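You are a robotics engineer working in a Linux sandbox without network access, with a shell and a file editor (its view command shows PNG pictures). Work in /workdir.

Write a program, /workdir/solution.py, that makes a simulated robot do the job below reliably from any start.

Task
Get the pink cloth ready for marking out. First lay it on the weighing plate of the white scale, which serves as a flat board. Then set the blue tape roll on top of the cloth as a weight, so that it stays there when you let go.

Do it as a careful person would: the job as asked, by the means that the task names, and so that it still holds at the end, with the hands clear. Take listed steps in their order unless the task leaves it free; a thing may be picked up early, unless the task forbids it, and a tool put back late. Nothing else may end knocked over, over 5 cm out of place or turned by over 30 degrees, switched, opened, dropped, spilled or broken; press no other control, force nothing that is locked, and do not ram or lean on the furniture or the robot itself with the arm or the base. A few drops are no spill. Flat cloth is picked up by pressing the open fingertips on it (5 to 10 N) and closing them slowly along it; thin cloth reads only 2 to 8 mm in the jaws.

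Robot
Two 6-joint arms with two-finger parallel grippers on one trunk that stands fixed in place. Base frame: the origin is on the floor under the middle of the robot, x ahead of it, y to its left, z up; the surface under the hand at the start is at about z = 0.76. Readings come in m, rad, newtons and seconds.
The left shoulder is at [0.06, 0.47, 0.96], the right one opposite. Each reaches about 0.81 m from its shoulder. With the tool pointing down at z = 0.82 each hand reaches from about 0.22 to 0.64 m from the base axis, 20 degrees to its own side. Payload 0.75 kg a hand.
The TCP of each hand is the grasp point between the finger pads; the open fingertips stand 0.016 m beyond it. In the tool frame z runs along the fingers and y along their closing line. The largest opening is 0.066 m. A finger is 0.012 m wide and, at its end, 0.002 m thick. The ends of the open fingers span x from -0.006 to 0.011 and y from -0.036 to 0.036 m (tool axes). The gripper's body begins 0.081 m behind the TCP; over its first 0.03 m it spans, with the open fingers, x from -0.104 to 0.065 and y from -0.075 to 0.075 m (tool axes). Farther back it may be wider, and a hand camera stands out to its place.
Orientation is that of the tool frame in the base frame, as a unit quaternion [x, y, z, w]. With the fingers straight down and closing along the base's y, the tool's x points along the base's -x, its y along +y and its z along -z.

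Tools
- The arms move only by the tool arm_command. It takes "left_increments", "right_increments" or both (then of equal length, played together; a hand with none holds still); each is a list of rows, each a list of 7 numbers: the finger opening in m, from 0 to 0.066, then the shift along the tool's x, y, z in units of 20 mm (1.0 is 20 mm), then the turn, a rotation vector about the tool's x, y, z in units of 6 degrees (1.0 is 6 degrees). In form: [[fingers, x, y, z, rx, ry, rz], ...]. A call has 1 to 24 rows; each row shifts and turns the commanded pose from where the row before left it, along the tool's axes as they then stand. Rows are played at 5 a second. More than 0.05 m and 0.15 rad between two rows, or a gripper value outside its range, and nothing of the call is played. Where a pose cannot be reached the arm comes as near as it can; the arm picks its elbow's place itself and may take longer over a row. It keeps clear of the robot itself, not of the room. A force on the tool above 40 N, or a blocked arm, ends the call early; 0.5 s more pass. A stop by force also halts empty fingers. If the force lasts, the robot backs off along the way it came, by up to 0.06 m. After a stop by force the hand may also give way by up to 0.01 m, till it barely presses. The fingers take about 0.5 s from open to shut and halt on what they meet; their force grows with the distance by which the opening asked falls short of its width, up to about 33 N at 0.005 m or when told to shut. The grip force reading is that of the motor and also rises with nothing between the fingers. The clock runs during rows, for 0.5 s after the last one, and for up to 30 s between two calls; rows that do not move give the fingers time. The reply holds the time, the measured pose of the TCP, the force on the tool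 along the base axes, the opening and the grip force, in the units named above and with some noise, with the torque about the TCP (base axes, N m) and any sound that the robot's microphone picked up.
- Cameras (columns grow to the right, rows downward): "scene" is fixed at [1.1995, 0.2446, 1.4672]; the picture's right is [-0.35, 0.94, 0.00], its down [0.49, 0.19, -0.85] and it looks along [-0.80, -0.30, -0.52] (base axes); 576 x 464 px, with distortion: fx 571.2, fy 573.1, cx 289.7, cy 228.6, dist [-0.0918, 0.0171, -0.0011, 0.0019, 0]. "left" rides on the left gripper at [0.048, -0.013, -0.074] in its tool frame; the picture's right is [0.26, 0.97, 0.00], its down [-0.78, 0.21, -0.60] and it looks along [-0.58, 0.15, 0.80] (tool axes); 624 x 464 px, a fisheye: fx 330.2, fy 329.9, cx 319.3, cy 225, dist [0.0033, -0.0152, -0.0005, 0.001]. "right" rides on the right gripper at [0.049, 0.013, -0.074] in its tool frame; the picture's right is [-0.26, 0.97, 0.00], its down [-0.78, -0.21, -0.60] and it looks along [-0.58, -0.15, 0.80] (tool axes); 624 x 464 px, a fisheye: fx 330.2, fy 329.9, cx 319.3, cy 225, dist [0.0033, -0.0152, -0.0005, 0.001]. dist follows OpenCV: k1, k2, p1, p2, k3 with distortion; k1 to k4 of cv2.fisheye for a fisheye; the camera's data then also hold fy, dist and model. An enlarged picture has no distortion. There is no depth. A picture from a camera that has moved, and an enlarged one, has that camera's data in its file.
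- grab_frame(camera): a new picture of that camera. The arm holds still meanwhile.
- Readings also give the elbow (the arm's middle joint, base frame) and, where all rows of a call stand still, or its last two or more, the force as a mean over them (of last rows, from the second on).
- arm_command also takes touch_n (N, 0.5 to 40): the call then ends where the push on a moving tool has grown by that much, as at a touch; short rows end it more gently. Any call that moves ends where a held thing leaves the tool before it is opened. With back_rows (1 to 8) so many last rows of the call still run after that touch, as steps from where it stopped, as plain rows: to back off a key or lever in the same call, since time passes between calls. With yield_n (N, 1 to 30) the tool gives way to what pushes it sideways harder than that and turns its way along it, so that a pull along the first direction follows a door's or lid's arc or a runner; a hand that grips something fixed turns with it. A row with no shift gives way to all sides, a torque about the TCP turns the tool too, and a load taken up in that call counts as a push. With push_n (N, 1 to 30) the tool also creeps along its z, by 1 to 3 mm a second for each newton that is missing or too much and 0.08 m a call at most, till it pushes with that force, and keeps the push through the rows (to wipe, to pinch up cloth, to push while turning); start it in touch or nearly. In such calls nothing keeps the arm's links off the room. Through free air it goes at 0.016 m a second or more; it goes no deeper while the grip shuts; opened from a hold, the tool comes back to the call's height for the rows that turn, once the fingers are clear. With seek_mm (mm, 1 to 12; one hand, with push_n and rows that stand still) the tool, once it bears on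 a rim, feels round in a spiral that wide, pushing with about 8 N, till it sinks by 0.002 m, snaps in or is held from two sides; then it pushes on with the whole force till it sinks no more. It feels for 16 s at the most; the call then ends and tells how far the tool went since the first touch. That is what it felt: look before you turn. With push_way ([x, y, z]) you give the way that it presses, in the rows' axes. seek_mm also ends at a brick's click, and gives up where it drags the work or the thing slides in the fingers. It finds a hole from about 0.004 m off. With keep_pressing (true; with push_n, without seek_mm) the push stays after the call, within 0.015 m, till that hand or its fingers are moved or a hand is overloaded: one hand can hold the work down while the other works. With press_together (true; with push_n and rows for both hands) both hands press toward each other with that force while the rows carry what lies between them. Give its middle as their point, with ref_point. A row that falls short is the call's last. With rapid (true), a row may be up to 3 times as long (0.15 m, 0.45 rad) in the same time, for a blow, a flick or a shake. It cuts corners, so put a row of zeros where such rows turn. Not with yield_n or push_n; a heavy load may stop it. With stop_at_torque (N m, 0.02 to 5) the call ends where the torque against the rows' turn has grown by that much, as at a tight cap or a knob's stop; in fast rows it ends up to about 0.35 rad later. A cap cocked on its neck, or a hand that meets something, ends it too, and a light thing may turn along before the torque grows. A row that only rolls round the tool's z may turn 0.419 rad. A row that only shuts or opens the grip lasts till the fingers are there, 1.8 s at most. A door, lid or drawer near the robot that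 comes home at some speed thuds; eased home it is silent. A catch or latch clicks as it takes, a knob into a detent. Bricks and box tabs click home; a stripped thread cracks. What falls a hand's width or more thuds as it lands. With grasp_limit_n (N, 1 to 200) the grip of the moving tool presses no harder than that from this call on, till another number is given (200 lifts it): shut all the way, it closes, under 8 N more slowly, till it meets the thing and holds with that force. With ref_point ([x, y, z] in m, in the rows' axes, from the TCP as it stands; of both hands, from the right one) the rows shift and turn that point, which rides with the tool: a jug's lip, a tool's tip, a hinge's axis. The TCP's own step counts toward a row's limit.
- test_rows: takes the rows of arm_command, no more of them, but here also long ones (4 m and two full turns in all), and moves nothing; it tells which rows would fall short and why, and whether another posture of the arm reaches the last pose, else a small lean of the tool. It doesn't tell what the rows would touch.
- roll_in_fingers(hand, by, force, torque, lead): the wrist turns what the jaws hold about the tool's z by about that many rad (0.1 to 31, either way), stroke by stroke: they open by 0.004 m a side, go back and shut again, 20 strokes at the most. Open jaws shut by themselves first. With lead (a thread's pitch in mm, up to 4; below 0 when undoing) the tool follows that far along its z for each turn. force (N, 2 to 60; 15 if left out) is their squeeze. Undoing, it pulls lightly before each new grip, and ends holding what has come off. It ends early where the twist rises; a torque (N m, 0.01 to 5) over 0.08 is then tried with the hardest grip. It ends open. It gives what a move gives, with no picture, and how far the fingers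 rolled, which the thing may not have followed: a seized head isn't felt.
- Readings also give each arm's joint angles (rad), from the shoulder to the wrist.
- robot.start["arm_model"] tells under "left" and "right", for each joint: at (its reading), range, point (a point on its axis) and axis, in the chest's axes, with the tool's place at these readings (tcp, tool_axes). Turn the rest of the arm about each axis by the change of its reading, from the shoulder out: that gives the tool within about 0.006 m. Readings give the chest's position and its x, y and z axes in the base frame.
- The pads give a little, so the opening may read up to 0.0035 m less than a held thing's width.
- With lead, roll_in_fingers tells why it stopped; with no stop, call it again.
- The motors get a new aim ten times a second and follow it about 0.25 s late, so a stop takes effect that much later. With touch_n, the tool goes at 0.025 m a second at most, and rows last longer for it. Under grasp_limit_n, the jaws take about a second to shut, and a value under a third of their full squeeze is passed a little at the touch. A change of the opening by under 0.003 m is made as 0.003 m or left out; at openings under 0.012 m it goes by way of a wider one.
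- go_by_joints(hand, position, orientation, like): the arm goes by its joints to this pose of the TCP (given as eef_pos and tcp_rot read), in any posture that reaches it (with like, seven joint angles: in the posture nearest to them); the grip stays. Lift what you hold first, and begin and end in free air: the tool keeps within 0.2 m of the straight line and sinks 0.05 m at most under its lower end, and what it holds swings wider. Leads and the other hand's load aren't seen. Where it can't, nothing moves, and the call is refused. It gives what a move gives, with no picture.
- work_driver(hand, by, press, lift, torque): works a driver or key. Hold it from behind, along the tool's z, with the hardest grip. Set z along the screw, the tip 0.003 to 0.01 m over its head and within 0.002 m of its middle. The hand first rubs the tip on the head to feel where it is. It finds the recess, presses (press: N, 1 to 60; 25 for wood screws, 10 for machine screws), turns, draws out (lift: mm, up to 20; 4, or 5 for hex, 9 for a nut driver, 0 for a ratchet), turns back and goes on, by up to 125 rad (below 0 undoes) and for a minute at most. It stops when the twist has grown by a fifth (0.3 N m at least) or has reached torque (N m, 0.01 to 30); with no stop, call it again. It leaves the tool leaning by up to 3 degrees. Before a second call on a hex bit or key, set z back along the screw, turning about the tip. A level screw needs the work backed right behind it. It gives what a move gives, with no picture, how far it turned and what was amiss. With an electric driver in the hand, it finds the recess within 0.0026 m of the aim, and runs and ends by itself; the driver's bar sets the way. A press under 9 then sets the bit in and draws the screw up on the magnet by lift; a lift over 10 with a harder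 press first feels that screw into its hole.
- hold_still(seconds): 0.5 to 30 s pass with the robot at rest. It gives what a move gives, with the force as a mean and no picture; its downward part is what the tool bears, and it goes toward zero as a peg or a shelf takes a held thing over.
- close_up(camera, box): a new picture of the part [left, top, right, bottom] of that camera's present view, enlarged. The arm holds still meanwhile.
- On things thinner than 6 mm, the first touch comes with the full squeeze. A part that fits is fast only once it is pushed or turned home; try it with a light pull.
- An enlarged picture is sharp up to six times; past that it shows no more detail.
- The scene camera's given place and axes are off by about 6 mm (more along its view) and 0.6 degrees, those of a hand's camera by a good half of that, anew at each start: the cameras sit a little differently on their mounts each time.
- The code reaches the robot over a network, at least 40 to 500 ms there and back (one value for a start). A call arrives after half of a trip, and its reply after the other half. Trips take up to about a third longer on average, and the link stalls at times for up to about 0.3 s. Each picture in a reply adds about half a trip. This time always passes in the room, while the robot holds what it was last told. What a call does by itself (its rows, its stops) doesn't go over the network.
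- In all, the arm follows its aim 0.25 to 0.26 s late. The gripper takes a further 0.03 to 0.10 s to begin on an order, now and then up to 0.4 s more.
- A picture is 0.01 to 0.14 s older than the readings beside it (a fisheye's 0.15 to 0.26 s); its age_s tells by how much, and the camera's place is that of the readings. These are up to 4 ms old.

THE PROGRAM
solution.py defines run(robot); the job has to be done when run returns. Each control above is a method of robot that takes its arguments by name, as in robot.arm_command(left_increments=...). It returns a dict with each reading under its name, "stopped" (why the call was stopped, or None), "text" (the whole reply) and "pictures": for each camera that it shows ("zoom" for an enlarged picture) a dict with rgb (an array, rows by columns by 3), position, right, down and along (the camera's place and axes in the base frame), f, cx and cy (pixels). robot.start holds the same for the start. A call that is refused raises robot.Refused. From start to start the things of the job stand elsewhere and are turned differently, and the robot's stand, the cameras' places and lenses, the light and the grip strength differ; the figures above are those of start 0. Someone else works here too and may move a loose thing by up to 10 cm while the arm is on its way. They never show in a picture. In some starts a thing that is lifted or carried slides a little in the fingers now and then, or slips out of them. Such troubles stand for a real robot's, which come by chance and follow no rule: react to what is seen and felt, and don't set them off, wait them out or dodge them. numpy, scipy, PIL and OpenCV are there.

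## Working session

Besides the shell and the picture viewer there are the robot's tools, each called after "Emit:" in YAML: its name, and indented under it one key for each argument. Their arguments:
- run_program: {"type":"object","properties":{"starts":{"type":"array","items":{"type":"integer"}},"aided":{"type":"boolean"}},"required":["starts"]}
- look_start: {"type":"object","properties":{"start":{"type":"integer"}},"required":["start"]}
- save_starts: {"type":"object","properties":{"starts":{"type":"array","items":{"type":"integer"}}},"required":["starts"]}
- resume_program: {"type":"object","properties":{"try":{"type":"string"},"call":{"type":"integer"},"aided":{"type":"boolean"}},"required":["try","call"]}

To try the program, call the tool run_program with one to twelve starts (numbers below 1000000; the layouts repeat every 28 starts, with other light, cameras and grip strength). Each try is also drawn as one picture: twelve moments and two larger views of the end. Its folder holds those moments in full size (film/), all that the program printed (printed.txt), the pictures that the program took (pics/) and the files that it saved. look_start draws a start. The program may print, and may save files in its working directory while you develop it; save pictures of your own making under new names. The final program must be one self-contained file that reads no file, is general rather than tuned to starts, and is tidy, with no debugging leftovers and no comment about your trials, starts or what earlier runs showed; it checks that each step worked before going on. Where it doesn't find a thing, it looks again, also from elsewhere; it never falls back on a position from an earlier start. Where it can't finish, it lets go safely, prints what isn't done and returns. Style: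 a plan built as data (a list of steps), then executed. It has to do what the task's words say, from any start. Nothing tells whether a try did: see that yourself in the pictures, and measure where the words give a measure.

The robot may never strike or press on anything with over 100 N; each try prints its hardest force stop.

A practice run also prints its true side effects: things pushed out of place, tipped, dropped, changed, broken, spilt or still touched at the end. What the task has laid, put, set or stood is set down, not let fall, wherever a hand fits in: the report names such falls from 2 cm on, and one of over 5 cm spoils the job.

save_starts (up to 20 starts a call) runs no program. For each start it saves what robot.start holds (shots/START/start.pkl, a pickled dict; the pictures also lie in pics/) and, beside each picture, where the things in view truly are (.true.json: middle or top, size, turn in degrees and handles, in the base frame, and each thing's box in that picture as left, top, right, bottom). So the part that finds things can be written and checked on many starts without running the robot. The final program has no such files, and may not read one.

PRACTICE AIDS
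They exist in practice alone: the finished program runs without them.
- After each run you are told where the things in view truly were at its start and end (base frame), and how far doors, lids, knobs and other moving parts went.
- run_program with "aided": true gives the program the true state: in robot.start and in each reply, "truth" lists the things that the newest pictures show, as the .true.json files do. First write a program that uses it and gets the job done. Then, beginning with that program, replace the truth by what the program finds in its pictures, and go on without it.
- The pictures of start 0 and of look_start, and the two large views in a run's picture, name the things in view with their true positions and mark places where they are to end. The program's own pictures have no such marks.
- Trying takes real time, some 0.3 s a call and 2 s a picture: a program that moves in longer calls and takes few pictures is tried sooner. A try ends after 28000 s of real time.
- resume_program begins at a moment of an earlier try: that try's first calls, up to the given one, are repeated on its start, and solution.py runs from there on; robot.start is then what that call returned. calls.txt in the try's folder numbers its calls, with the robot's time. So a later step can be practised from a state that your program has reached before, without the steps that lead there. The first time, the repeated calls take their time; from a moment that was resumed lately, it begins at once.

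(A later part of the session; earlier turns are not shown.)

```bash
cd /workdir && cat dev/build.sh && cat dev/p0_head.py dev/p1_vision.py
```

```text
#!/bin/bash
cd /workdir
cat dev/p0_head.py dev/p1_vision.py dev/p2_hands.py dev/p3_job.py > solution.py
[ "$1" = trace ] && cat dev/trace.py >> solution.py
python3 -c "import ast;ast.parse(open('/workdir/solution.py').read())" && wc -l solution.py
"""Lay the pink cloth on the scale's weighing plate, then weigh it down with the tape roll.

The job is the list PLAN at the end of this file. After every piece of work the robot looks at
the bench again and takes up the first step of the plan whose aim does not hold.
"""
from collections import Counter
from contextlib import suppress
from dataclasses import dataclass, replace
from itertools import product
from typing import Callable

import cv2
import numpy as np
from numpy.linalg import norm
from scipy.optimize import least_squares
from scipy.spatial.transform import Rotation

UP = np.array([0.0, 0.0, 1.0])

# The things of the job (m). The scale's own x runs from its display to its far end.
BENCH_Z = 0.76
PLATE_Z = BENCH_Z + 0.018
CLOTH_Z = BENCH_Z + 0.030
SCALE_HALF = np.array([0.110, 0.085])
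SCALE_CORNER, SCALE_LIP = 0.018, 0.005
PLATE_MIDDLE = np.array([0.018, 0.0])
BUTTON_MIDDLE, BUTTON_RADIUS = np.array([-0.086, -0.055]), 0.009
DISPLAY_MIDDLE, DISPLAY_HALF = np.array([-0.086, 0.0]), np.array([0.012, 0.030])
ROLL_RADIUS, ROLL_CORE, ROLL_HOLE, ROLL_HEIGHT = 0.056, 0.0415, 0.038, 0.025
ROLL_WALL = (ROLL_RADIUS + ROLL_HOLE) / 2

# Where things are sought. If the scene camera misses one, the hands wait elsewhere (these are
# the left one's places), and then look at the bench themselves.
SEARCH_AREA = ((0.12, 0.72), (-0.60, 0.60))
SEARCH_CELL = 0.003
PARKING = [(0.30, 0.36), (0.30, 0.62), (0.20, 0.18)]
LOOKOUTS = [(0.40, 0.12), (0.38, -0.12), (0.30, -0.30), (0.38, 0.30), (0.28, 0.0)]

# The robot (m): the gripper's outline in the tool's axes, and the front top edge of the deck.
OPEN = 0.066
WRIST_BACK = 0.20
TIP_EDGE = np.array([0.011, 0.0, 0.016])
GRIPPER_HULL = np.array([[x, y * sign, z] for xs, y, z in (((-0.006, 0.011), 0.036, 0.016),
                                                           ((-0.015, 0.020), 0.050, -0.020),
                                                           ((-0.025, 0.030), 0.063, -0.050),
                                                           ((-0.104, 0.065), 0.075, -0.081),
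                                                           ((-0.104, 0.065), 0.075, -0.111))
                         for x in xs for sign in (-1, 0, 1)])
DECK_X, DECK_Z = 0.19, 0.84
TRAVEL_Z, LOOK_Z = 0.92, 1.0
CREEP = 0.004  # how far the soft arm slides ahead as it comes to bear on something


class Setback(Exception):
    """Something went otherwise than it should; the text says what."""


# ---------------------------------------------------------------- pictures

def turned(angle):
    """The matrix of a turn in the plane."""
    return np.array([[np.cos(angle), -np.sin(angle)], [np.sin(angle), np.cos(angle)]])


def at_height(xy, z):
    xy = np.asarray(xy, float)[..., :2]
    return np.concatenate([xy, np.full(xy.shape[:-1] + (1,), z)], axis=-1)


def spokes(count):
    """Unit vectors spread evenly round a circle."""
    angles = np.linspace(0, 2 * np.pi, count, endpoint=False)
    return np.stack([np.cos(angles), np.sin(angles)], axis=-1)


def disc(radius):
    return cv2.getStructuringElement(cv2.MORPH_ELLIPSE, (2 * radius + 1, 2 * radius + 1))


GRID = np.stack(np.meshgrid(*(np.arange(*span, SEARCH_CELL) for span in SEARCH_AREA),
                            indexing="ij"), axis=-1)


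class View:
    """A picture, split into colour layers, and the camera that took it.

    A hand's camera is some way off its given pose. `error` (a shift, and a turn about the TCP)
    holds the best estimate of that, `doubt` its likely size. The fixed one is taken as given.
    """

    def __init__(self, picture, tcp=None):
        self.lens = {key: picture[key] for key in ("f", "fy", "cx", "cy", "dist", "model")}
        self.position = np.array(picture["position"], float)
        axes = np.array([picture[key] for key in ("right", "down", "along")], float).T
        self.axes = Rotation.from_matrix(axes).as_matrix()
        self.pivot = self.position if tcp is None else np.array(tcp, float)
        self.error = self.likely_error = np.zeros(6)
        self.doubt = np.repeat([0.005, 0.045], 3)
        if tcp is None:
            self.settle()

        rgb = cv2.GaussianBlur(picture["rgb"].astype(np.float32), (0, 0), 0.8) + 4
        grey = rgb.mean(axis=2)
        red, blue = np.log(rgb[..., 0] / rgb[..., 1]), np.log(rgb[..., 2] / rgb[..., 1])
        neutral = (abs(red) < 0.17) & (abs(blue) < 0.2) & (rgb.max(axis=2) < 254)
        neutral &= grey >= 0.6 * np.percentile(grey[neutral], 95)
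        red, blue = red - np.median(red[neutral]), blue - np.median(blue[neutral])
        grey /= np.percentile(grey[neutral], 75)
        is_pink = (red > 0.1) & (blue > 0.07) & (abs(red - blue - 0.07) < 0.11) & (grey > 0.22)
        is_blue = (blue > 0.2) & (blue - red > 0.38) & (grey > 0.1)
        self.pink = cv2.morphologyEx(is_pink.astype(np.float32), cv2.MORPH_OPEN, disc(1))
        self.blue = cv2.GaussianBlur(is_blue.astype(np.float32), (0, 0), 1.0)
        self.light = np.log(grey)
        self.green = -(red + blue) / 2
        # Broad dark patches are the robot or the picture's rim: nothing is known behind them.
        dark = ((grey < 0.36) & ~is_blue & ~is_pink).astype(np.float32)
        dark = cv2.morphologyEx(dark, cv2.MORPH_OPEN, disc(7 if tcp is None else 11))
        self.seen = 1 - cv2.dilate(dark, disc(3))

    def settle(self):
        """Take the camera's pose as known from now on."""
        self.likely_error, self.doubt = self.error, np.full(6, 1e-4)

    def eye(self):
        """Where the camera is, by the best estimate."""
        turn = Rotation.from_rotvec(self.error[3:])
        return self.pivot + self.error[:3] + turn.apply(self.position - self.pivot)

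    def project(self, points, error=None):
        """The pixels of points given in the base frame."""
        error = self.error if error is None else error
        turn = Rotation.from_rotvec(error[3:]).as_matrix()
        local = ((points - self.pivot - error[:3]) @ turn + self.pivot - self.position) @ self.axes
        x, y, z = np.moveaxis(local, -1, 0)
        k = self.lens["dist"]
        angle = np.arctan2(np.hypot(x, y), z)
        if self.lens["model"] == "fisheye":
            bent = angle * np.polyval([k[3], k[2], k[1], k[0], 1], angle ** 2)
            gain = bent / np.maximum(np.hypot(x, y), 1e-9)
            u, v = x * gain, y * gain
            widest = 1.4
        else:
            x, y = x / np.maximum(z, 1e-3), y / np.maximum(z, 1e-3)
            r2 = x * x + y * y
            gain = np.polyval([k[4], k[1], k[0], 1], r2)
            u = x * gain + 2 * k[2] * x * y + k[3] * (r2 + 2 * x * x)
            v = y * gain + 2 * k[3] * x * y + k[2] * (r2 + 2 * y * y)
            widest = 0.9
        pixels = np.stack([self.lens["f"] * u + self.lens["cx"],
                           self.lens["fy"] * v + self.lens["cy"]], axis=-1)
        return np.where((angle < widest)[..., None], pixels, -1000.0)

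    def sample(self, points, *layers):
        """The layers' values at a 2-D array of points; 0 outside the picture."""
        pixels = self.project(points).astype(np.float32)
        return [cv2.remap(layer, pixels, None, cv2.INTER_LINEAR) for layer in layers]


def fit_outline(view, layer, usable, least_step, outline, guess, expected, doubt, ranges):
    """Fit a thing's pose, and the camera's error, to the edges where `layer` falls off.

    outline(pose) gives points on the thing's outline and the ways outward from them. Edges
    are sought within each of `ranges` in turn, beginning at `guess`; the pose is held to
    `expected` within about `doubt`. Returns the pose and updates view.error.
    """
    pose = np.array(guess, float)
    prior = np.concatenate([view.likely_error, expected])
    spread = np.concatenate([view.doubt, doubt])
    for reach in ranges:
        points, outward = outline(pose)
        offsets = np.linspace(-1.3 * reach, 1.3 * reach, 53)
        lines = points[:, None] + offsets[:, None] * outward[:, None]
        values, valid = view.sample(lines, layer, usable)
        gap = max(1, round(0.0015 / (offsets[1] - offsets[0])))
        steps = np.zeros_like(values)
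        steps[:, gap:-gap] = values[:, :-2 * gap] - values[:, 2 * gap:]
        steps[cv2.erode(valid, np.ones((1, 2 * gap + 1))) < 0.9] = 0
        best = np.argmax(steps * (1 - (offsets / offsets[-1]) ** 2 / 2), axis=1)
        found = np.flatnonzero(steps[np.arange(len(best)), best] > least_step)
        if len(found) < 12:
            break
        edges = view.project(lines[found, best[found]])
        tangent = np.cross(outward[found], UP) * 0.001
        along = view.project(points[found] + tangent) - view.project(points[found] - tangent)
        normals = along[:, ::-1] * [1, -1] / (norm(along, axis=1)[:, None] + 1e-9)
        slack = max(1.0, reach / 5 * view.lens["f"] / norm(points.mean(axis=0) - view.position))

        def residuals(state):
            pixels = view.project(outline(state[6:])[0][found], state[:6])
            miss = np.sum((pixels - edges) * normals, axis=1) / slack
            return np.concatenate([np.sign(miss) * np.sqrt(np.log1p(miss ** 2)) * 0.7,
                                   (state - prior) / spread])

        state = least_squares(residuals, np.concatenate([view.error, pose]), x_scale=spread,
                              max_nfev=25).x
        view.error, pose = state[:6], state[6:]
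    return pose


# ---------------------------------------------------------------- the scale

@dataclass
class Scale:
    middle: np.ndarray
    yaw: float
    score: float

    def place(self, local):
        return self.middle + local @ turned(self.yaw).T

    def local(self, points):
        return (points[..., :2] - self.middle) @ turned(self.yaw)

    def plate(self):
        return self.place(PLATE_MIDDLE)

    def beyond(self, points):
        """How far points lie outside the scale's top; below 0 inside."""
        over = abs(self.local(points)) - SCALE_HALF
        return norm(np.maximum(over, 0), axis=-1) + np.minimum(over.max(axis=-1), 0)

    def bears(self, spot):
        """Whether a thing with its middle at this spot rests on the scale."""
        return self.beyond(spot) < 0.035

    def beside(self, spot, gap, along=PLATE_MIDDLE[0]):
        """The place `gap` off that long side of the scale on which the spot lies."""
        return self.place(np.array([along, np.copysign(SCALE_HALF[1] + gap, self.local(spot)[1])]))


def scale_rim():
    """Points on the rim of the scale's top and their outward normals, in its own frame."""
    straight = SCALE_HALF - SCALE_CORNER
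    points, normals = [], []
    for normal in spokes(4).round():
        along = normal[::-1] * straight
        count = round(abs(along).sum() / 0.004)
        points += [normal * SCALE_HALF + part * along for part in np.linspace(-1, 1, count)]
        normals += [normal] * count
    return np.array(points), np.array(normals)


RIM_POINTS, RIM_NORMALS = scale_rim()


def lattice(middle, half, step):
    """Points that cover a rectangle evenly."""
    counts = np.round(2 * np.asarray(half) / step).astype(int)
    lines = [((np.arange(count) + 0.5) / count * 2 - 1) for count in counts]
    return middle + half * np.array(list(product(*lines)))


def scale_signs(view):
    """Maps of the bench that show dark spots, green tints, clutter and sloping brightness."""
    light, green, seen, pink, blue = view.sample(at_height(GRID, PLATE_Z), view.light, view.green,
                                                 view.seen, view.pink, view.blue)
    free = cv2.erode(((seen > 0.9) & (pink + blue < 0.1)).astype(np.float32), disc(1))
    slope = np.stack(np.gradient(cv2.GaussianBlur(light, (0, 0), 0.7)), axis=-1) * free[..., None]
    steepness = norm(slope, axis=-1)
    depth = cv2.morphologyEx(cv2.GaussianBlur(light, (0, 0), 1.0), cv2.MORPH_BLACKHAT, disc(5))
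    spots = np.tanh(cv2.filter2D(depth, -1, disc(3) / disc(3).sum()) / 0.4) * cv2.erode(free, disc(2))
    tint = cv2.GaussianBlur(green, (0, 0), 1.5)
    tint = np.clip(cv2.morphologyEx(tint, cv2.MORPH_TOPHAT, disc(7)) / 0.025, 0, 1) * free
    clutter = np.clip(steepness / 0.05 - 0.5, 0, 1) * cv2.erode(free, disc(3))
    clutter = cv2.GaussianBlur(clutter, (0, 0), 3)
    return spots, tint, clutter, slope / np.hypot(steepness, 0.03)[..., None]


def search_scale(view, near=None):
    """The likeliest place of the scale: a plain, bright rectangle with a dark button and a
    greenish display. Fewer of these signs will do at the place where it was last seen, `near`."""
    spots, tint, clutter, slope = scale_signs(view)
    yaws, favour = np.radians(range(-180, 180, 4)), 0
    if near:
        yaws = near.yaw + np.radians(range(-24, 25, 2))
        favour = np.interp(norm(GRID - near.middle, axis=-1), (0.03, 0.045), (0.3, 0))

    def mean_at(layer, offsets, pad=50):
        padded = np.pad(layer, pad)
        return sum(padded[i:i + GRID.shape[0], j:j + GRID.shape[1]]
                   for i, j in np.round(offsets / SEARCH_CELL).astype(int) + pad) / len(offsets)

    finds = []
    for yaw in yaws:
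        turn = turned(yaw).T
        score = (favour + 0.5 * mean_at(spots, BUTTON_MIDDLE[None] @ turn)
                 + 0.25 * mean_at(tint, lattice(DISPLAY_MIDDLE, DISPLAY_HALF, 0.012) @ turn)
                 - 2.0 * mean_at(clutter, lattice(0.01, (0.06, 0.06), 0.024) @ turn))
        for normal in spokes(4).round():
            falling = np.clip(-slope @ (normal @ turn).astype(np.float32), 0, 1) ** 2
            falling = cv2.GaussianBlur(cv2.dilate(falling, disc(1)), (0, 0), 1.0)
            score += 0.25 * mean_at(falling, RIM_POINTS[RIM_NORMALS @ normal > 0.5][::2] @ turn)
        cell = np.unravel_index(score.argmax(), score.shape)
        finds.append(Scale(GRID[cell], yaw, score[cell]))
    return max(finds, key=lambda scale: scale.score)


def fit_scale(view, guess, expected, doubt):
    """Fit the button and the long sides first, as the short ones are easily mistaken for the
    edge of a shadow or of the display; then the whole rim."""
    facing = np.sum((guess.local(view.eye()) - RIM_POINTS) * RIM_NORMALS, axis=1) > 0
    shape = np.vstack([at_height(RIM_POINTS, 0) - facing[:, None] * SCALE_LIP * UP,
                       at_height(BUTTON_MIDDLE + BUTTON_RADIUS * spokes(32), 0)])
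    outward = at_height(np.vstack([RIM_NORMALS, -spokes(32)]), 0)
    on_short_side = np.concatenate([abs(RIM_NORMALS[:, 0]) > 0.5, np.zeros(32, bool)])
    usable = view.seen * (cv2.dilate(view.pink + view.blue, disc(3)) < 0.1)

    def outline(pose):
        turn = Rotation.from_rotvec(pose[2] * UP).as_matrix().T
        return at_height(pose, PLATE_Z) + shape[part] @ turn, outward[part] @ turn

    pose = [*guess.middle, guess.yaw]
    for part, ranges in ((~on_short_side, (0.008, 0.005)), (slice(None), (0.005, 0.003))):
        pose = fit_outline(view, view.light, usable, 0.035, outline, pose,
                           [*expected.middle, expected.yaw], doubt, ranges)
    return Scale(pose[:2], pose[2], guess.score)


def find_scale(view, known):
    """The scale; None if it is not in view."""
    guess = search_scale(view, known.get("scale"))
    return fit_scale(view, guess, guess, (0.05, 0.05, 0.3)) if guess.score > 0.92 else None


# ---------------------------------------------------------------- the tape roll

@dataclass
class Roll:
    middle: np.ndarray
    top_z: float
    slope: np.ndarray
    score: float


def search_roll(view, top_z):
    """The likeliest place of a blue ring of the roll's size, and its score."""
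    blue, seen = view.sample(at_height(GRID, top_z), view.blue, view.seen)
    widened = cv2.GaussianBlur(cv2.dilate(blue, disc(1)), (0, 0), 0.8)
    steps = np.arange(-20, 21) * SEARCH_CELL
    radius = np.hypot(*np.meshgrid(steps, steps))
    band = (abs(radius - (ROLL_CORE + ROLL_RADIUS) / 2) < 0.004).astype(np.float32)
    hole = (radius < 0.8 * ROLL_HOLE).astype(np.float32)
    score = (cv2.filter2D(widened - 0.5 * seen * (1 - widened), -1, band / band.sum())
             - cv2.filter2D(blue, -1, hole / hole.sum()))
    cell = np.unravel_index(score.argmax(), score.shape)
    return GRID[cell], score[cell]


def find_roll(view, known):
    """The roll, fitted to the outline of its blue tape; None if it is not in view."""
    levels = (BENCH_Z + ROLL_HEIGHT, PLATE_Z + 0.005 + ROLL_HEIGHT)
    finds = [find for find in (search_roll(view, top_z) for top_z in levels) if find[1] > 0.35]
    if not finds:
        return None
    middles, scores = zip(*finds)
    between = np.mean(middles, axis=0)
    if ("scale" in known and known["scale"].bears(between)
            or "cloth" in known and norm(known["cloth"].middle - between) < 0.075):
        middle, top_z, doubt = middles[-1], levels[-1], (0.05, 0.05, 0.008, 0.12, 0.12)
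    else:
        middle, top_z, doubt = middles[0], levels[0], (0.05, 0.05, 0.001, 0.005, 0.005)

    ways = at_height(spokes(72), 0)
    facing = ways[:, :2] @ (view.eye()[:2] - middle) > ROLL_RADIUS
    rim = ways * ROLL_RADIUS - facing[:, None] * ROLL_HEIGHT * UP
    shape, outward = np.vstack([rim, ways * ROLL_CORE]), np.vstack([ways, -ways])

    def outline(pose):
        turn = Rotation.from_rotvec([pose[4], -pose[3], 0]).as_matrix().T
        return pose[:3] + shape @ turn, outward @ turn

    guess = [*middle, top_z, 0, 0]
    pose = fit_outline(view, view.blue, view.seen, 0.25, outline, guess, guess, doubt,
                       (0.012, 0.008, 0.005, 0.004))
    return Roll(pose[:2], pose[2], pose[3:], max(scores))


# ---------------------------------------------------------------- the cloth

@dataclass
class Cloth:
    middle: np.ndarray
    score: float


def find_cloth(view, known):
    """The cloth: the hull of the largest pink patch and of those close to it, which the roll
    may part from it. The score is the share of its border that is in plain view."""
    pink, seen = view.sample(at_height(GRID, CLOTH_Z), view.pink, view.seen)
    _, labels, stats, middles = cv2.connectedComponentsWithStats((pink > 0.5).astype(np.uint8))
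    areas = stats[1:, cv2.CC_STAT_AREA] * SEARCH_CELL ** 2
    if areas.max(initial=0) < 0.0008:
        return None
    close = norm(middles[1:] - middles[1 + areas.argmax()], axis=1) * SEARCH_CELL < 0.11
    pieces = np.isin(labels, 1 + np.flatnonzero(close & (areas > 0.0001))).astype(np.uint8)
    patch = cv2.fillConvexPoly(pieces.copy(), cv2.convexHull(cv2.findNonZero(pieces)), 1)
    if patch.sum() * SEARCH_CELL ** 2 < 0.003:
        return None
    border = cv2.dilate(patch, disc(2)) > patch
    return Cloth(GRID[patch > 0].mean(axis=0), seen[border].mean())


# For each thing: how it is found, and the score from which no second look is needed.
FINDERS = {"scale": (find_scale, 1.0), "cloth": (find_cloth, 0.8), "roll": (find_roll, 0.6)}
```

```bash
cd /workdir && cat dev/p2_hands.py
```

```text
# ---------------------------------------------------------------- the hands

def tool_axes(yaw, lean):
    """The tool's axes when it points down, leaning by `lean` toward the heading `yaw`."""
    angles = np.stack(np.broadcast_arrays(yaw, -lean), axis=-1)
    return Rotation.from_euler("ZY", angles).as_matrix() * [-1, 1, -1]


def off_deck(position, axes):
    """How far the gripper stays clear of the robot's deck in this pose, or in each of these."""
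    hull = position[..., None, :] + GRIPPER_HULL @ np.swapaxes(axes, -1, -2)
    return np.maximum(hull[..., 0] - DECK_X, hull[..., 2] - DECK_Z).min(axis=-1)


class Hand:
    """One arm. The soft joints leave `position` some way off `aim`, the commanded place."""

    def __init__(self, robot, side):
        self.robot, self.side = robot, side
        self.outward = 1 if side == "left" else -1
        self.shoulder = np.array([0.06, 0.47 * self.outward, 0.96])
        self.read(robot.start)
        self.aim, self.aim_axes = self.position, self.axes
        self.opening = OPEN
        self.parked_at = None

    def read(self, reply):
        self.position = np.array(reply[f"{self.side}_eef_pos"])
        self.axes = Rotation.from_quat(reply[f"{self.side}_tcp_rot"]).as_matrix()
        self.width = reply[f"{self.side}_grip_width"]

    def heading(self, spot):
        x, y = spot - self.shoulder[:2]
        return np.arctan2(y, x)

    def sag(self):
        """How far the tool is below its aim."""
        return self.aim[2] - self.position[2]

    def holds_something(self):
        return self.opening == 0 and self.width > 0.0012

    def move(self, aim, axes=None, stride=0.03, least_rows=1):
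        """Move the aim along a straight line, `stride` a row."""
        axes = self.aim_axes if axes is None else axes
        turn = Rotation.from_matrix(self.aim_axes.T @ axes).as_rotvec()
        count = int(np.ceil(max(least_rows, norm(aim - self.aim) / stride, norm(turn) / 0.12)))
        rows = []
        for index in range(count):
            frame = self.aim_axes @ Rotation.from_rotvec(turn * index / count).as_matrix()
            shift = (aim - self.aim) @ frame / count
            rows.append(np.hstack([self.opening, shift / 0.02, np.degrees(turn) / 6 / count]).tolist())
        self.parked_at = None
        for first in range(0, count, 24):
            reply = self.robot.arm_command(**{f"{self.side}_increments": rows[first:first + 24]})
            self.read(reply)
            if reply["stopped"]:
                self.aim, self.aim_axes = self.position, self.axes
                raise Setback(reply["stopped"])
        self.aim, self.aim_axes = aim, axes

    def set_fingers(self, *openings):
        """Go through these openings one by one, which makes the fingers slow."""
        for self.opening in openings:
            self.move(self.aim, least_rows=2 if self.opening == 0 else 1)

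    def rise_to(self, z, stride=0.01):
        """Go straight up till the readings show the TCP at this height."""
        for _ in range(4):
            if self.position[2] < z - 0.004:
                self.move(self.aim + (z - self.position[2]) * UP, stride=stride)

    def lower_to(self, position, axes):
        """Come down on a place; the last stretch makes up for the lag read just above it."""
        self.move(position + 0.015 * UP, axes, stride=0.01)
        self.move(self.aim + position - self.position, stride=0.005)

    def touch_down(self, lowest_z):
        """Sink in short steps till the tool no longer follows its aim: it then presses with
        some 5 to 10 N. Tells whether that happened before the TCP came to lowest_z."""
        heights = [self.position[2]]
        while heights[-1] > lowest_z + 0.002:
            self.move(self.aim - 0.004 * UP)
            heights.append(self.position[2])
            stalled = len(heights) > 2 and heights[-3] - heights[-1] < 0.003
            if self.sag() < (-0.008 if stalled else -0.022):
                return True
        return False

    def travel(self, position, axes):
        """Go to a pose by way of the free air above the bench."""
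        if self.position[2] < TRAVEL_Z - 0.02:
            self.move(at_height(self.aim, TRAVEL_Z), stride=0.015)
        if position[2] < TRAVEL_Z:
            self.move(at_height(position, TRAVEL_Z), axes)
            self.move(position, stride=0.012)
        else:
            self.move(position, axes)

    def park(self, place=PARKING[0]):
        if self.parked_at != place:
            position = np.array([place[0], place[1] * self.outward, LOOK_Z])
            self.travel(position, tool_axes(-0.4 * self.outward, 0))
            self.parked_at = place

    def view(self):
        self.read(self.robot.hold_still(seconds=0.5))
        return View(self.robot.grab_frame(camera=self.side)["pictures"][self.side], self.position)

    def view_from_above(self, spot):
        way = spot - self.shoulder[:2]
        station = self.shoulder[:2] + way / norm(way) * min(norm(way) - 0.06, 0.48)
        self.travel(at_height(station, LOOK_Z), tool_axes(self.heading(spot), 0))
        return self.view()

    def let_go(self):
        """Set down whatever the fingers hold where they are, open them and go up."""
        if self.holds_something():
            self.move(self.aim - self.sag() * UP, stride=0.005)
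            self.touch_down(BENCH_Z + 0.018)
        if self.opening == 0:
            self.set_fingers(0.025, 0.04)
        self.rise_to(TRAVEL_Z)


# ---------------------------------------------------------------- choosing a grip

@dataclass
class Grip:
    """How a hand holds a thing: the tool's lean, where along the closing line the thing's
    middle lies, and the tool's heading at the start and at the end of the move."""
    hand: Hand
    lean: float
    side: float
    start_yaw: float = 0.0
    end_yaw: float = 0.0
    cost: float = 0.0

    def pose(self, spot, tip_z, yaw):
        """The TCP and tool axes for the thing's middle at spot and the fingertips at tip_z."""
        axes = tool_axes(yaw, self.lean)
        return at_height(spot - (axes @ [0, self.side, 0.008])[..., :2], self.tcp_z(tip_z)), axes

    def tcp_z(self, tip_z):
        return tip_z + TIP_EDGE @ [np.sin(self.lean), 0, np.cos(self.lean)]

    def spot(self):
        """Where the held thing's middle is by the readings."""
        return (self.hand.position + self.hand.axes @ [0, self.side, 0.008])[:2]

    def best_yaw(self, spot, scale):
        """The heading that least stretches the arm and best keeps it off things, and its cost."""
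        swings = np.radians(range(-100, 101, 4))
        yaws = self.hand.heading(spot) + swings
        position, axes = self.pose(spot, BENCH_Z, yaws)
        stretch = norm(position - WRIST_BACK * axes[..., 2] - self.hand.shoulder, axis=1)
        tips = position[:, None] + np.linspace(-0.036, 0.036, 5)[:, None] * axes[:, None, :, 1]
        off_button = norm(scale.local(tips) - BUTTON_MIDDLE, axis=-1).min(axis=1)
        cost = (0.3 * swings ** 2 + 1000 * np.maximum(stretch - 0.52, 0) ** 2
                + 1000 * np.maximum(stretch - 0.57, 0)
                + 150 * np.maximum(0.03 - off_deck(position, axes), 0)
                + 400 * np.maximum(0.03 - off_button, 0))
        if self.side and not scale.bears(spot):
            # The outer finger needs bare bench: off the scale, yet not toward unknown things.
            outer = -np.sign(self.side) * axes[:, :2, 1]
            away = (spot - scale.middle) / norm(spot - scale.middle)
            cost += 200 * np.maximum(0.012 - scale.beyond(spot + 0.085 * outer), 0)
            cost += 4 * np.maximum(outer @ away - 0.5, 0)
        return yaws[cost.argmin()], cost.min()


def choose_grip(hands, sides, start, end, scale):
    """The easiest grip for taking a thing from start to end."""
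    options = []
    for hand, lean, side in product(hands, np.radians(range(0, 37, 2)), sides):
        grip = Grip(hand, lean, side)
        grip.start_yaw, start_cost = grip.best_yaw(start, scale)
        grip.end_yaw, end_cost = grip.best_yaw(end, scale)
        grip.cost = start_cost + end_cost + 8 * lean ** 2 + 0.3 * (grip.end_yaw - grip.start_yaw) ** 2
        options.append(grip)
    return min(options, key=lambda option: option.cost)
```

```bash
cd /workdir && cat dev/p3_job.py; cat dev/trace.py; cat dev/summ.py
```

```text
# ---------------------------------------------------------------- the job

@dataclass(frozen=True)
class Handling:
    """How a kind of thing is handled."""
    name: str
    radius: float
    sides: tuple        # where along the closing line its middle may lie
    stand_off: tuple    # from where the hand looks at it, from the grip in the tool's axes
    trust: float        # how much that look counts against the survey
    scatter: float      # how far the two may differ if it has not been moved
    opening: float
    widths: tuple       # what the jaws read when they hold it


CLOTH = Handling("cloth", radius=0.075, sides=(0,), stand_off=(0.03, 0, -0.11), trust=0.35,
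                 scatter=0.042, opening=OPEN, widths=(0.0012, 0.025))
ROLL = Handling("roll", radius=ROLL_RADIUS, sides=(-ROLL_WALL, ROLL_WALL),
                stand_off=(0, 0, -0.065), trust=1.0, scatter=0.025, opening=0.055,
                widths=(0.011, 0.026))


class Job:
    """What is known of the bench, and the move in hand."""

    def __init__(self, robot):
        self.robot = robot
        self.hands = [Hand(robot, "left"), Hand(robot, "right")]
        self.known = {}
        self.drift = np.zeros(2)
        self.tries = Counter()
        self.kind = self.goal = self.grip = None

    @property
    def scale(self):
        return self.known["scale"]

    @property
    def cloth(self):
        return self.known["cloth"]

    @property
    def roll(self):
        return self.known["roll"]

    def make_way_for(self, hand):
        for other in self.hands:
            if other is not hand:
                other.park()

    def scene_view(self):
        return View(self.robot.grab_frame(camera="scene")["pictures"]["scene"])

    def view_from_above(self, spot):
        hand = min(self.hands, key=lambda hand: norm(spot - hand.shoulder[:2]))
        self.make_way_for(hand)
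        return hand.view_from_above(spot)

    def views(self):
        """Pictures of the bench from one place after another."""
        for place in PARKING:
            for hand in self.hands:
                hand.park(place)
            yield self.scene_view()
        for spot in LOOKOUTS:
            yield self.view_from_above(np.array(spot))

    def survey(self):
        """Find all three things afresh."""
        found = {}
        for view in self.views():
            for name, (find, sure) in FINDERS.items():
                if name not in found or found[name].score < sure:
                    thing = find(view, self.known | found)
                    if thing and (name not in found or thing.score > found[name].score):
                        found[name] = thing
            if all(name in found and found[name].score >= sure for name, (_, sure) in FINDERS.items()):
                break
        missing = [name for name in FINDERS if name not in found]
        if missing:
            raise Setback("not found: the " + " and the ".join(missing))
        self.known = self.measure_at_scale(found)

    def measure_at_scale(self, found):
        """Look at the scale from close by, and measure everything against it."""
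        view = self.view_from_above(found["scale"].plate())
        scale = find_scale(view, found)
        if scale is None or norm(scale.middle - found["scale"].middle) > 0.04:
            raise Setback("the scale is not where it was seen")
        scale = fit_scale(view, scale, found["scale"], (0.008, 0.008, 0.01))
        view.settle()
        self.drift = scale.middle - found["scale"].middle
        things = {"scale": scale}
        for name in ("cloth", "roll"):
            find, sure = FINDERS[name]
            things[name] = replace(found[name], middle=found[name].middle + self.drift)
            close = find(view, things) if scale.bears(things[name].middle) else None
            if close and close.score >= sure:
                things[name] = close
        return things

    def roll_is_on_cloth(self):
        return norm(self.roll.middle - self.cloth.middle) < 0.075

    def level(self, spot):
        """The height of what bears a thing at this spot."""
        return PLATE_Z if self.scale.bears(spot) else BENCH_Z

    def grip_pose(self, above=0.0):
        """The pose in which the hand takes the thing, or so much above it."""
        thing = self.known[self.kind.name]
        tip_z = self.level(thing.middle)
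        if self.kind is ROLL:
            to_wall = self.grip.pose(thing.middle, 0, self.grip.start_yaw)[0][:2] - thing.middle
            # On the cloth the grip is shallow, lest the fingers take the cloth along.
            depth = 0.013 if self.roll_is_on_cloth() else 0.019
            tip_z = thing.top_z + thing.slope @ to_wall - depth
        return self.grip.pose(thing.middle, tip_z + above, self.grip.start_yaw)

    def goal_pose(self, above):
        """The pose at the goal with the fingertips so much above what bears the thing."""
        return self.grip.pose(self.goal, self.level(self.goal) + above, self.grip.end_yaw)

    def spare_spot(self):
        """A free place beside the scale, from which a hand can take the thing to the plate."""
        thing, other = (self.cloth, ROLL) if self.kind is CLOTH else (self.roll, CLOTH)
        toward_robot = np.array([self.scale.middle[0], -1.0])
        spots = [self.scale.beside(toward_robot, self.kind.radius + gap, along)
                 for gap in (0.02, 0.05) for along in (0.0, -0.04, -0.08)]

        def cost(spot):
            room = norm(spot - self.known[other.name].middle) - other.radius - self.kind.radius
            return 500 * max(-room, 0) + sum(
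                choose_grip(self.hands, self.kind.sides, start, end, self.scale).cost
                for start, end in ((thing.middle, spot), (spot, self.scale.plate())))

        return min(spots, key=cost)

    def plan_grip(self):
        """Choose hand and grip. Where no hand reaches both ends, go part of the way first."""
        start = self.known[self.kind.name].middle
        self.grip = choose_grip(self.hands, self.kind.sides, start, self.goal, self.scale)
        if self.grip.cost > 9:
            self.goal = self.spare_spot()
            self.grip = choose_grip(self.hands, self.kind.sides, start, self.goal, self.scale)
        if self.grip.cost > 25:
            raise Setback(f"no hand can safely take the {self.kind.name} where it lies")

    def check_hold(self):
        least, most = self.kind.widths
        if not least < self.grip.hand.width < most:
            raise Setback(f"the {self.kind.name} is not in the fingers")


# ---------------------------------------------------------------- the pieces of work

def reach_for(job):
    """Bring a hand up to the thing, and look from there that it lies where it is expected."""
    name, higher = job.kind.name, 0.0
    find, _ = FINDERS[name]
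    for _ in range(4):
        job.plan_grip()
        hand = job.grip.hand
        job.make_way_for(hand)
        position, axes = job.grip_pose(above=higher)
        hand.opening = job.kind.opening
        hand.travel(position + axes @ job.kind.stand_off, axes)
        expected, seen = job.known[name], find(hand.view(), job.known)
        if seen is None:
            higher += 0.05
            continue
        offset = seen.middle - expected.middle
        if norm(offset) < job.kind.scatter:
            # A small offset is largely the readings' own error, which holds at the goal too.
            job.known[name] = replace(seen, middle=expected.middle + job.kind.trust * offset)
            job.goal = job.goal + job.kind.trust * offset / 2
            return
        job.known[name], higher = seen, 0.0
    raise Setback(f"the {name} is not where it was seen")


def pinch_cloth(job):
    """Press the open fingertips on the cloth and close them slowly along it."""
    hand = job.grip.hand
    hand.move(*job.grip_pose(above=0.065), stride=0.012)
    hand.lower_to(*job.grip_pose(above=0.018))
    if not hand.touch_down(job.grip_pose(above=-0.025)[0][2]):
        raise Setback("the fingertips found nothing to press the cloth on")
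    hand.set_fingers(0.05, 0.035, 0.02, 0)
    job.check_hold()


def draw_cloth_free(job):
    """Draw the cloth low toward the robot first, in case its far hem is caught under the rail."""
    hand = job.grip.hand
    if job.scale.bears(job.cloth.middle):
        return
    start = at_height(hand.position, job.grip.tcp_z(BENCH_Z + 0.055))
    hand.move(start, stride=0.01)
    aim = start
    for length in np.linspace(0.03, 0.14, 12):
        if off_deck(start - [length, 0, hand.sag()], hand.aim_axes) > 0.015:
            aim = start - [length, 0, 0]
        with suppress(Setback):
            hand.move(aim, stride=0.004, least_rows=3)
        job.check_hold()
        if length > 0.065 and hand.position[0] - aim[0] < 0.006:
            return
    raise Setback("the cloth does not come free")


def grip_roll(job):
    """Come down astride the roll's wall and close on it."""
    hand = job.grip.hand
    hand.lower_to(*job.grip_pose(above=0.027))
    depth_z = job.grip_pose()[0][2]
    if hand.touch_down(depth_z) and hand.position[2] > depth_z + 0.007:
        raise Setback("a finger met something before it was astride the roll")
    hand.set_fingers(0.04, 0.028, 0)
    job.check_hold()


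def carry_height(job, spot):
    """The fingertips' height on the way: low, so that a thing that slips out falls little."""
    if job.kind is CLOTH:
        return BENCH_Z + 0.072
    over_cloth = np.interp(norm(spot - job.cloth.middle), (0.11, 0.15), (0.025, 0))
    return BENCH_Z + 0.047 + over_cloth


def carry(job):
    """Carry the thing to its goal; onto or off the scale by its side, away from the button."""
    grip, hand, scale = job.grip, job.grip.hand, job.scale
    path = [grip.spot(), job.goal]
    outside = [spot for spot in path if not scale.bears(spot)]
    if len(outside) == 1:
        path.insert(1, scale.beside(outside[0], 0.06))
    marks = np.cumsum([0, *norm(np.diff(path, axis=0), axis=1)])
    hand.rise_to(grip.tcp_z(carry_height(job, path[0])))
    for part in np.linspace(0, 1, int(marks[-1] / 0.04) + 2)[1:]:
        job.check_hold()
        spot = np.array([np.interp(part * marks[-1], marks, line) for line in np.transpose(path)])
        yaw = grip.start_yaw + part * (grip.end_yaw - grip.start_yaw)
        position, axes = grip.pose(spot, carry_height(job, spot), yaw)
        hand.move(position + hand.sag() * UP, axes, stride=0.014)
        hand.rise_to(position[2])
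    job.check_hold()


def follow_scale(job):
    """See that the scale still stands under the hand, and go after it if it has been moved."""
    if not job.scale.bears(job.goal):
        return
    last = replace(job.scale, middle=job.scale.middle - job.drift)
    scale = find_scale(job.scene_view(), {"scale": last})
    if scale is None or norm(scale.middle - last.middle) < 0.015:
        return
    scale.middle = scale.middle + job.drift
    job.goal = scale.place(job.scale.local(job.goal))
    job.cloth.middle = scale.place(job.scale.local(job.cloth.middle))
    job.known["scale"] = scale
    grip = job.grip
    yaw, cost = grip.best_yaw(job.goal, scale)
    if cost > 12:
        job.goal = scale.beside(grip.hand.shoulder, job.kind.radius + 0.02)
        yaw, cost = grip.best_yaw(job.goal, scale)
    grip.start_yaw, grip.end_yaw = grip.end_yaw, yaw
    carry(job)


def lay_cloth(job):
    hand = job.grip.hand
    hand.lower_to(*job.goal_pose(above=0.009))
    hand.set_fingers(0.02, 0.035, 0.05, OPEN)
    hand.rise_to(TRAVEL_Z)


def set_down_roll(job):
    """Lower the roll till it bears, and only then let go."""
    hand = job.grip.hand
    position, axes = job.goal_pose(above=0.036)
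    hand.lower_to(position - CREEP * at_height(turned(job.grip.end_yaw)[:, 0], 0), axes)
    job.check_hold()
    if not hand.touch_down(job.goal_pose(above=-0.025)[0][2]):
        raise Setback("the roll found nothing to rest on")
    hand.set_fingers(0.028, 0.04)
    hand.rise_to(TRAVEL_Z)


# ---------------------------------------------------------------- the plan

def cloth_is_laid(job):
    """A first laying has to be well centred; later ones, and a half-hidden cloth, less so."""
    slack = 0.035 if job.roll_is_on_cloth() else min(0.008 + 0.007 * job.tries["cloth"], 0.03)
    return norm(job.cloth.middle - job.scale.plate()) < slack


def roll_is_out_of_the_way(job):
    return cloth_is_laid(job) or not (job.scale.bears(job.roll.middle) or job.roll_is_on_cloth())


def roll_is_set(job):
    """The roll lies level, with the cloth's middle well inside its hole."""
    slack = min(0.024 + 0.004 * job.tries["roll"], 0.035)
    return norm(job.roll.middle - job.cloth.middle) < slack and norm(job.roll.slope) < 0.25


@dataclass(frozen=True)
class Step:
    aim: str
    holds: Callable
    kind: Handling
    goal: Callable
    work: tuple


PLAN = [
    Step("the tape roll is out of the cloth's way", roll_is_out_of_the_way, ROLL, Job.spare_spot,
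         (reach_for, grip_roll, carry, set_down_roll)),
    Step("the cloth lies on the weighing plate", cloth_is_laid, CLOTH, lambda job: job.scale.plate(),
         (reach_for, pinch_cloth, draw_cloth_free, carry, follow_scale, lay_cloth)),
    Step("the tape roll rests on the cloth", roll_is_set, ROLL, lambda job: job.cloth.middle,
         (reach_for, grip_roll, carry, follow_scale, set_down_roll)),
]
MOST_ROUNDS = 12


def make_safe(job, action):
    """Have each hand do this, trying again if it is stopped on the way."""
    for hand in job.hands:
        for _ in range(3):
            try:
                action(hand)
                break
            except (Setback, job.robot.Refused) as trouble:
                print(f"The {hand.side} hand was held up: {trouble}")


def run(robot):
    job = Job(robot)
    undone = PLAN[1:]
    for rounds_left in range(MOST_ROUNDS, -1, -1):
        try:
            job.survey()
            undone = [step for step in PLAN if not step.holds(job)]
            if not undone or not rounds_left:
                break
            step = undone[0]
            print(f"Working so that {step.aim}.")
            job.kind = step.kind
            job.goal = step.goal(job)
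            for work in step.work:
                work(job)
            job.tries[step.kind.name] += 1
        except (Setback, robot.Refused) as trouble:
            print(f"Setback: {trouble}")
            make_safe(job, Hand.let_go)
    make_safe(job, Hand.park)
    for step in undone:
        print(f"Not done: {step.aim}.")
    if not undone:
        print("Done: the cloth lies on the plate with the tape roll on it.")


# ---- development tracing (not part of the final program)
def _traced(run0=run):
    import pickle, time
    np.set_printoptions(precision=4, suppress=True, linewidth=220)
    N = {'scale': 'kitchen scale', 'cloth': 'pink cloth', 'roll': 'masking tape'}
    def run(robot):
        f = open('trace.txt', 'w'); T = {}; log = []; state = {'tag': ''}
        def out(*a): __import__('builtins').print(*a, file=f, flush=True)
        def note(rep):
            tr = rep.get('truth')
            if tr:
                for t in (tr['things'] if isinstance(tr, dict) else tr): T[t['name']] = t
        note(robot.start)
        class Proxy:
            start = robot.start; Refused = robot.Refused
            def __getattr__(s, n):
                def call(**kw):
                    rep = getattr(robot, n)(**kw); note(rep)
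                    if n == 'grab_frame': log.append([state['tag'], kw['camera'], rep['pictures'][kw['camera']], dict(T), None])
                    else: state['last'] = rep
                    if n == 'grab_frame' and kw['camera'] != 'scene': log[-1][4] = state['last'][kw['camera'] + '_eef_pos']
                    return rep
                return call
        move0 = Hand.move
        def move(s, aim, *a, **k):
            try: move0(s, aim, *a, **k)
            finally:
                r = state.get('last', robot.start)
                out(f"  {state['tag']:14s} t={r['clock']:.1f} {s.side[0]} p={s.position} lag={np.round((s.position-aim)*1000,1)} F={r[s.side+'_wrist_force']} w={s.width} {r['stopped'] or ''}")
        Hand.move = move
        def err(n, x):
            if x is None: return f'{n} -'
            e = np.round((x.middle - T[N[n]]['centre'][:2]) * 1000, 1) if N[n] in T else x.middle
            return f"{n} {e} s={x.score:.2f}" + (f" z={x.top_z:.3f} sl={np.round(np.degrees(x.slope),1)}" if n == 'roll' else '')
        for n, (fn, sure) in list(FINDERS.items()):
            def g(view, known, fn=fn, n=n):
                x = fn(view, known); out('    see', log[-1][1], err(n, x), np.round(view.error[:3]*1000), np.round(np.degrees(view.error[3:]),1)); return x
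            FINDERS[n] = (g, sure)
        globals()['find_scale'] = FINDERS['scale'][0]
        survey0 = Job.survey
        def survey(job):
            state['tag'] = 'survey'; survey0(job)
            out('SURVEY', ' | '.join(err(n, x) for n, x in job.known.items()))
            out('  est cloth-plate', np.round((job.cloth.middle - job.scale.plate()) * 1000), 'roll-cloth', np.round((job.roll.middle - job.cloth.middle) * 1000))
            if T:
                c, k, pan = T['pink cloth'], T['masking tape'], np.array(T['kitchen scale pan']['top'])
                out('  TRUE cloth-plate', np.round((c['centre'] - pan) * 1000), 'open', c['lies_open'], 'roll-cloth', np.round((np.array(k['centre']) - c['centre']) * 1000), 'tilt', k['tilt'], 'corners', np.round((np.array(c['corners']) - pan) * 1000).tolist())
        Job.survey = survey
        def wrap(fn):
            def w(job):
                state['tag'] = fn.__name__; fn(job)
                if fn.__name__ == 'reach_for':
                    g = job.grip; out('GRIP', g.hand.side, np.round(np.degrees([g.lean, g.start_yaw, g.end_yaw])), g.side, round(g.cost, 1), err(job.kind.name, job.known[job.kind.name]))
                if T and fn.__name__ in ('grip_roll', 'carry', 'pinch_cloth', 'draw_cloth_free') and DEEP:
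                    Proxy().grab_frame(camera='scene'); t = T[N[job.kind.name]]
                    out('HELD', fn.__name__, np.round((t['centre'][:2] - job.grip.spot()) * 1000), t['centre'][2], t.get('foot_top_z'), t.get('tilt'))
            return w
        PLAN[:] = [replace(s, work=tuple(wrap(w) for w in s.work)) for s in PLAN]
        import builtins
        def pr(*a): builtins.print(*a); out('>>>', *a)
        globals()['print'] = pr
        try: run0(Proxy())
        finally: pickle.dump(log, open('log.pkl', 'wb'))
    return run
DEEP = False
run = _traced()
import sys,re,glob
for d in sys.argv[1:]:
    L=open(d+'/trace.txt').read().split('\n'); print('==',d)
    fm=0
    for l in L:
        m=re.search(r'F=\[(.*?)\]',l)
        if m:
            f=sum(float(x)**2 for x in m.group(1).split(','))**.5
            if f>fm: fm=f; where=l.split()[0]
        if l.startswith('>>> Set') or l.startswith('>>> Not') or l.startswith('>>> The'): print('  ',l[:170])
        if l.startswith('GRIP'): print('  ',re.sub(r' +',' ',l)[:75])
        if l.startswith('  est'): est=re.sub(r' +',' ',l); n=1
        if l.startswith('  TRUE'):
            l=re.sub(r' +',' ',l)
            if abs(float(re.search(r'plate \[ ?(\S+) (\S+)',l).group(2)))<60: print('    ',est,'|',l[:l.index('corners')])
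    print('   maxF %.0f in %s'%(fm,where))
```

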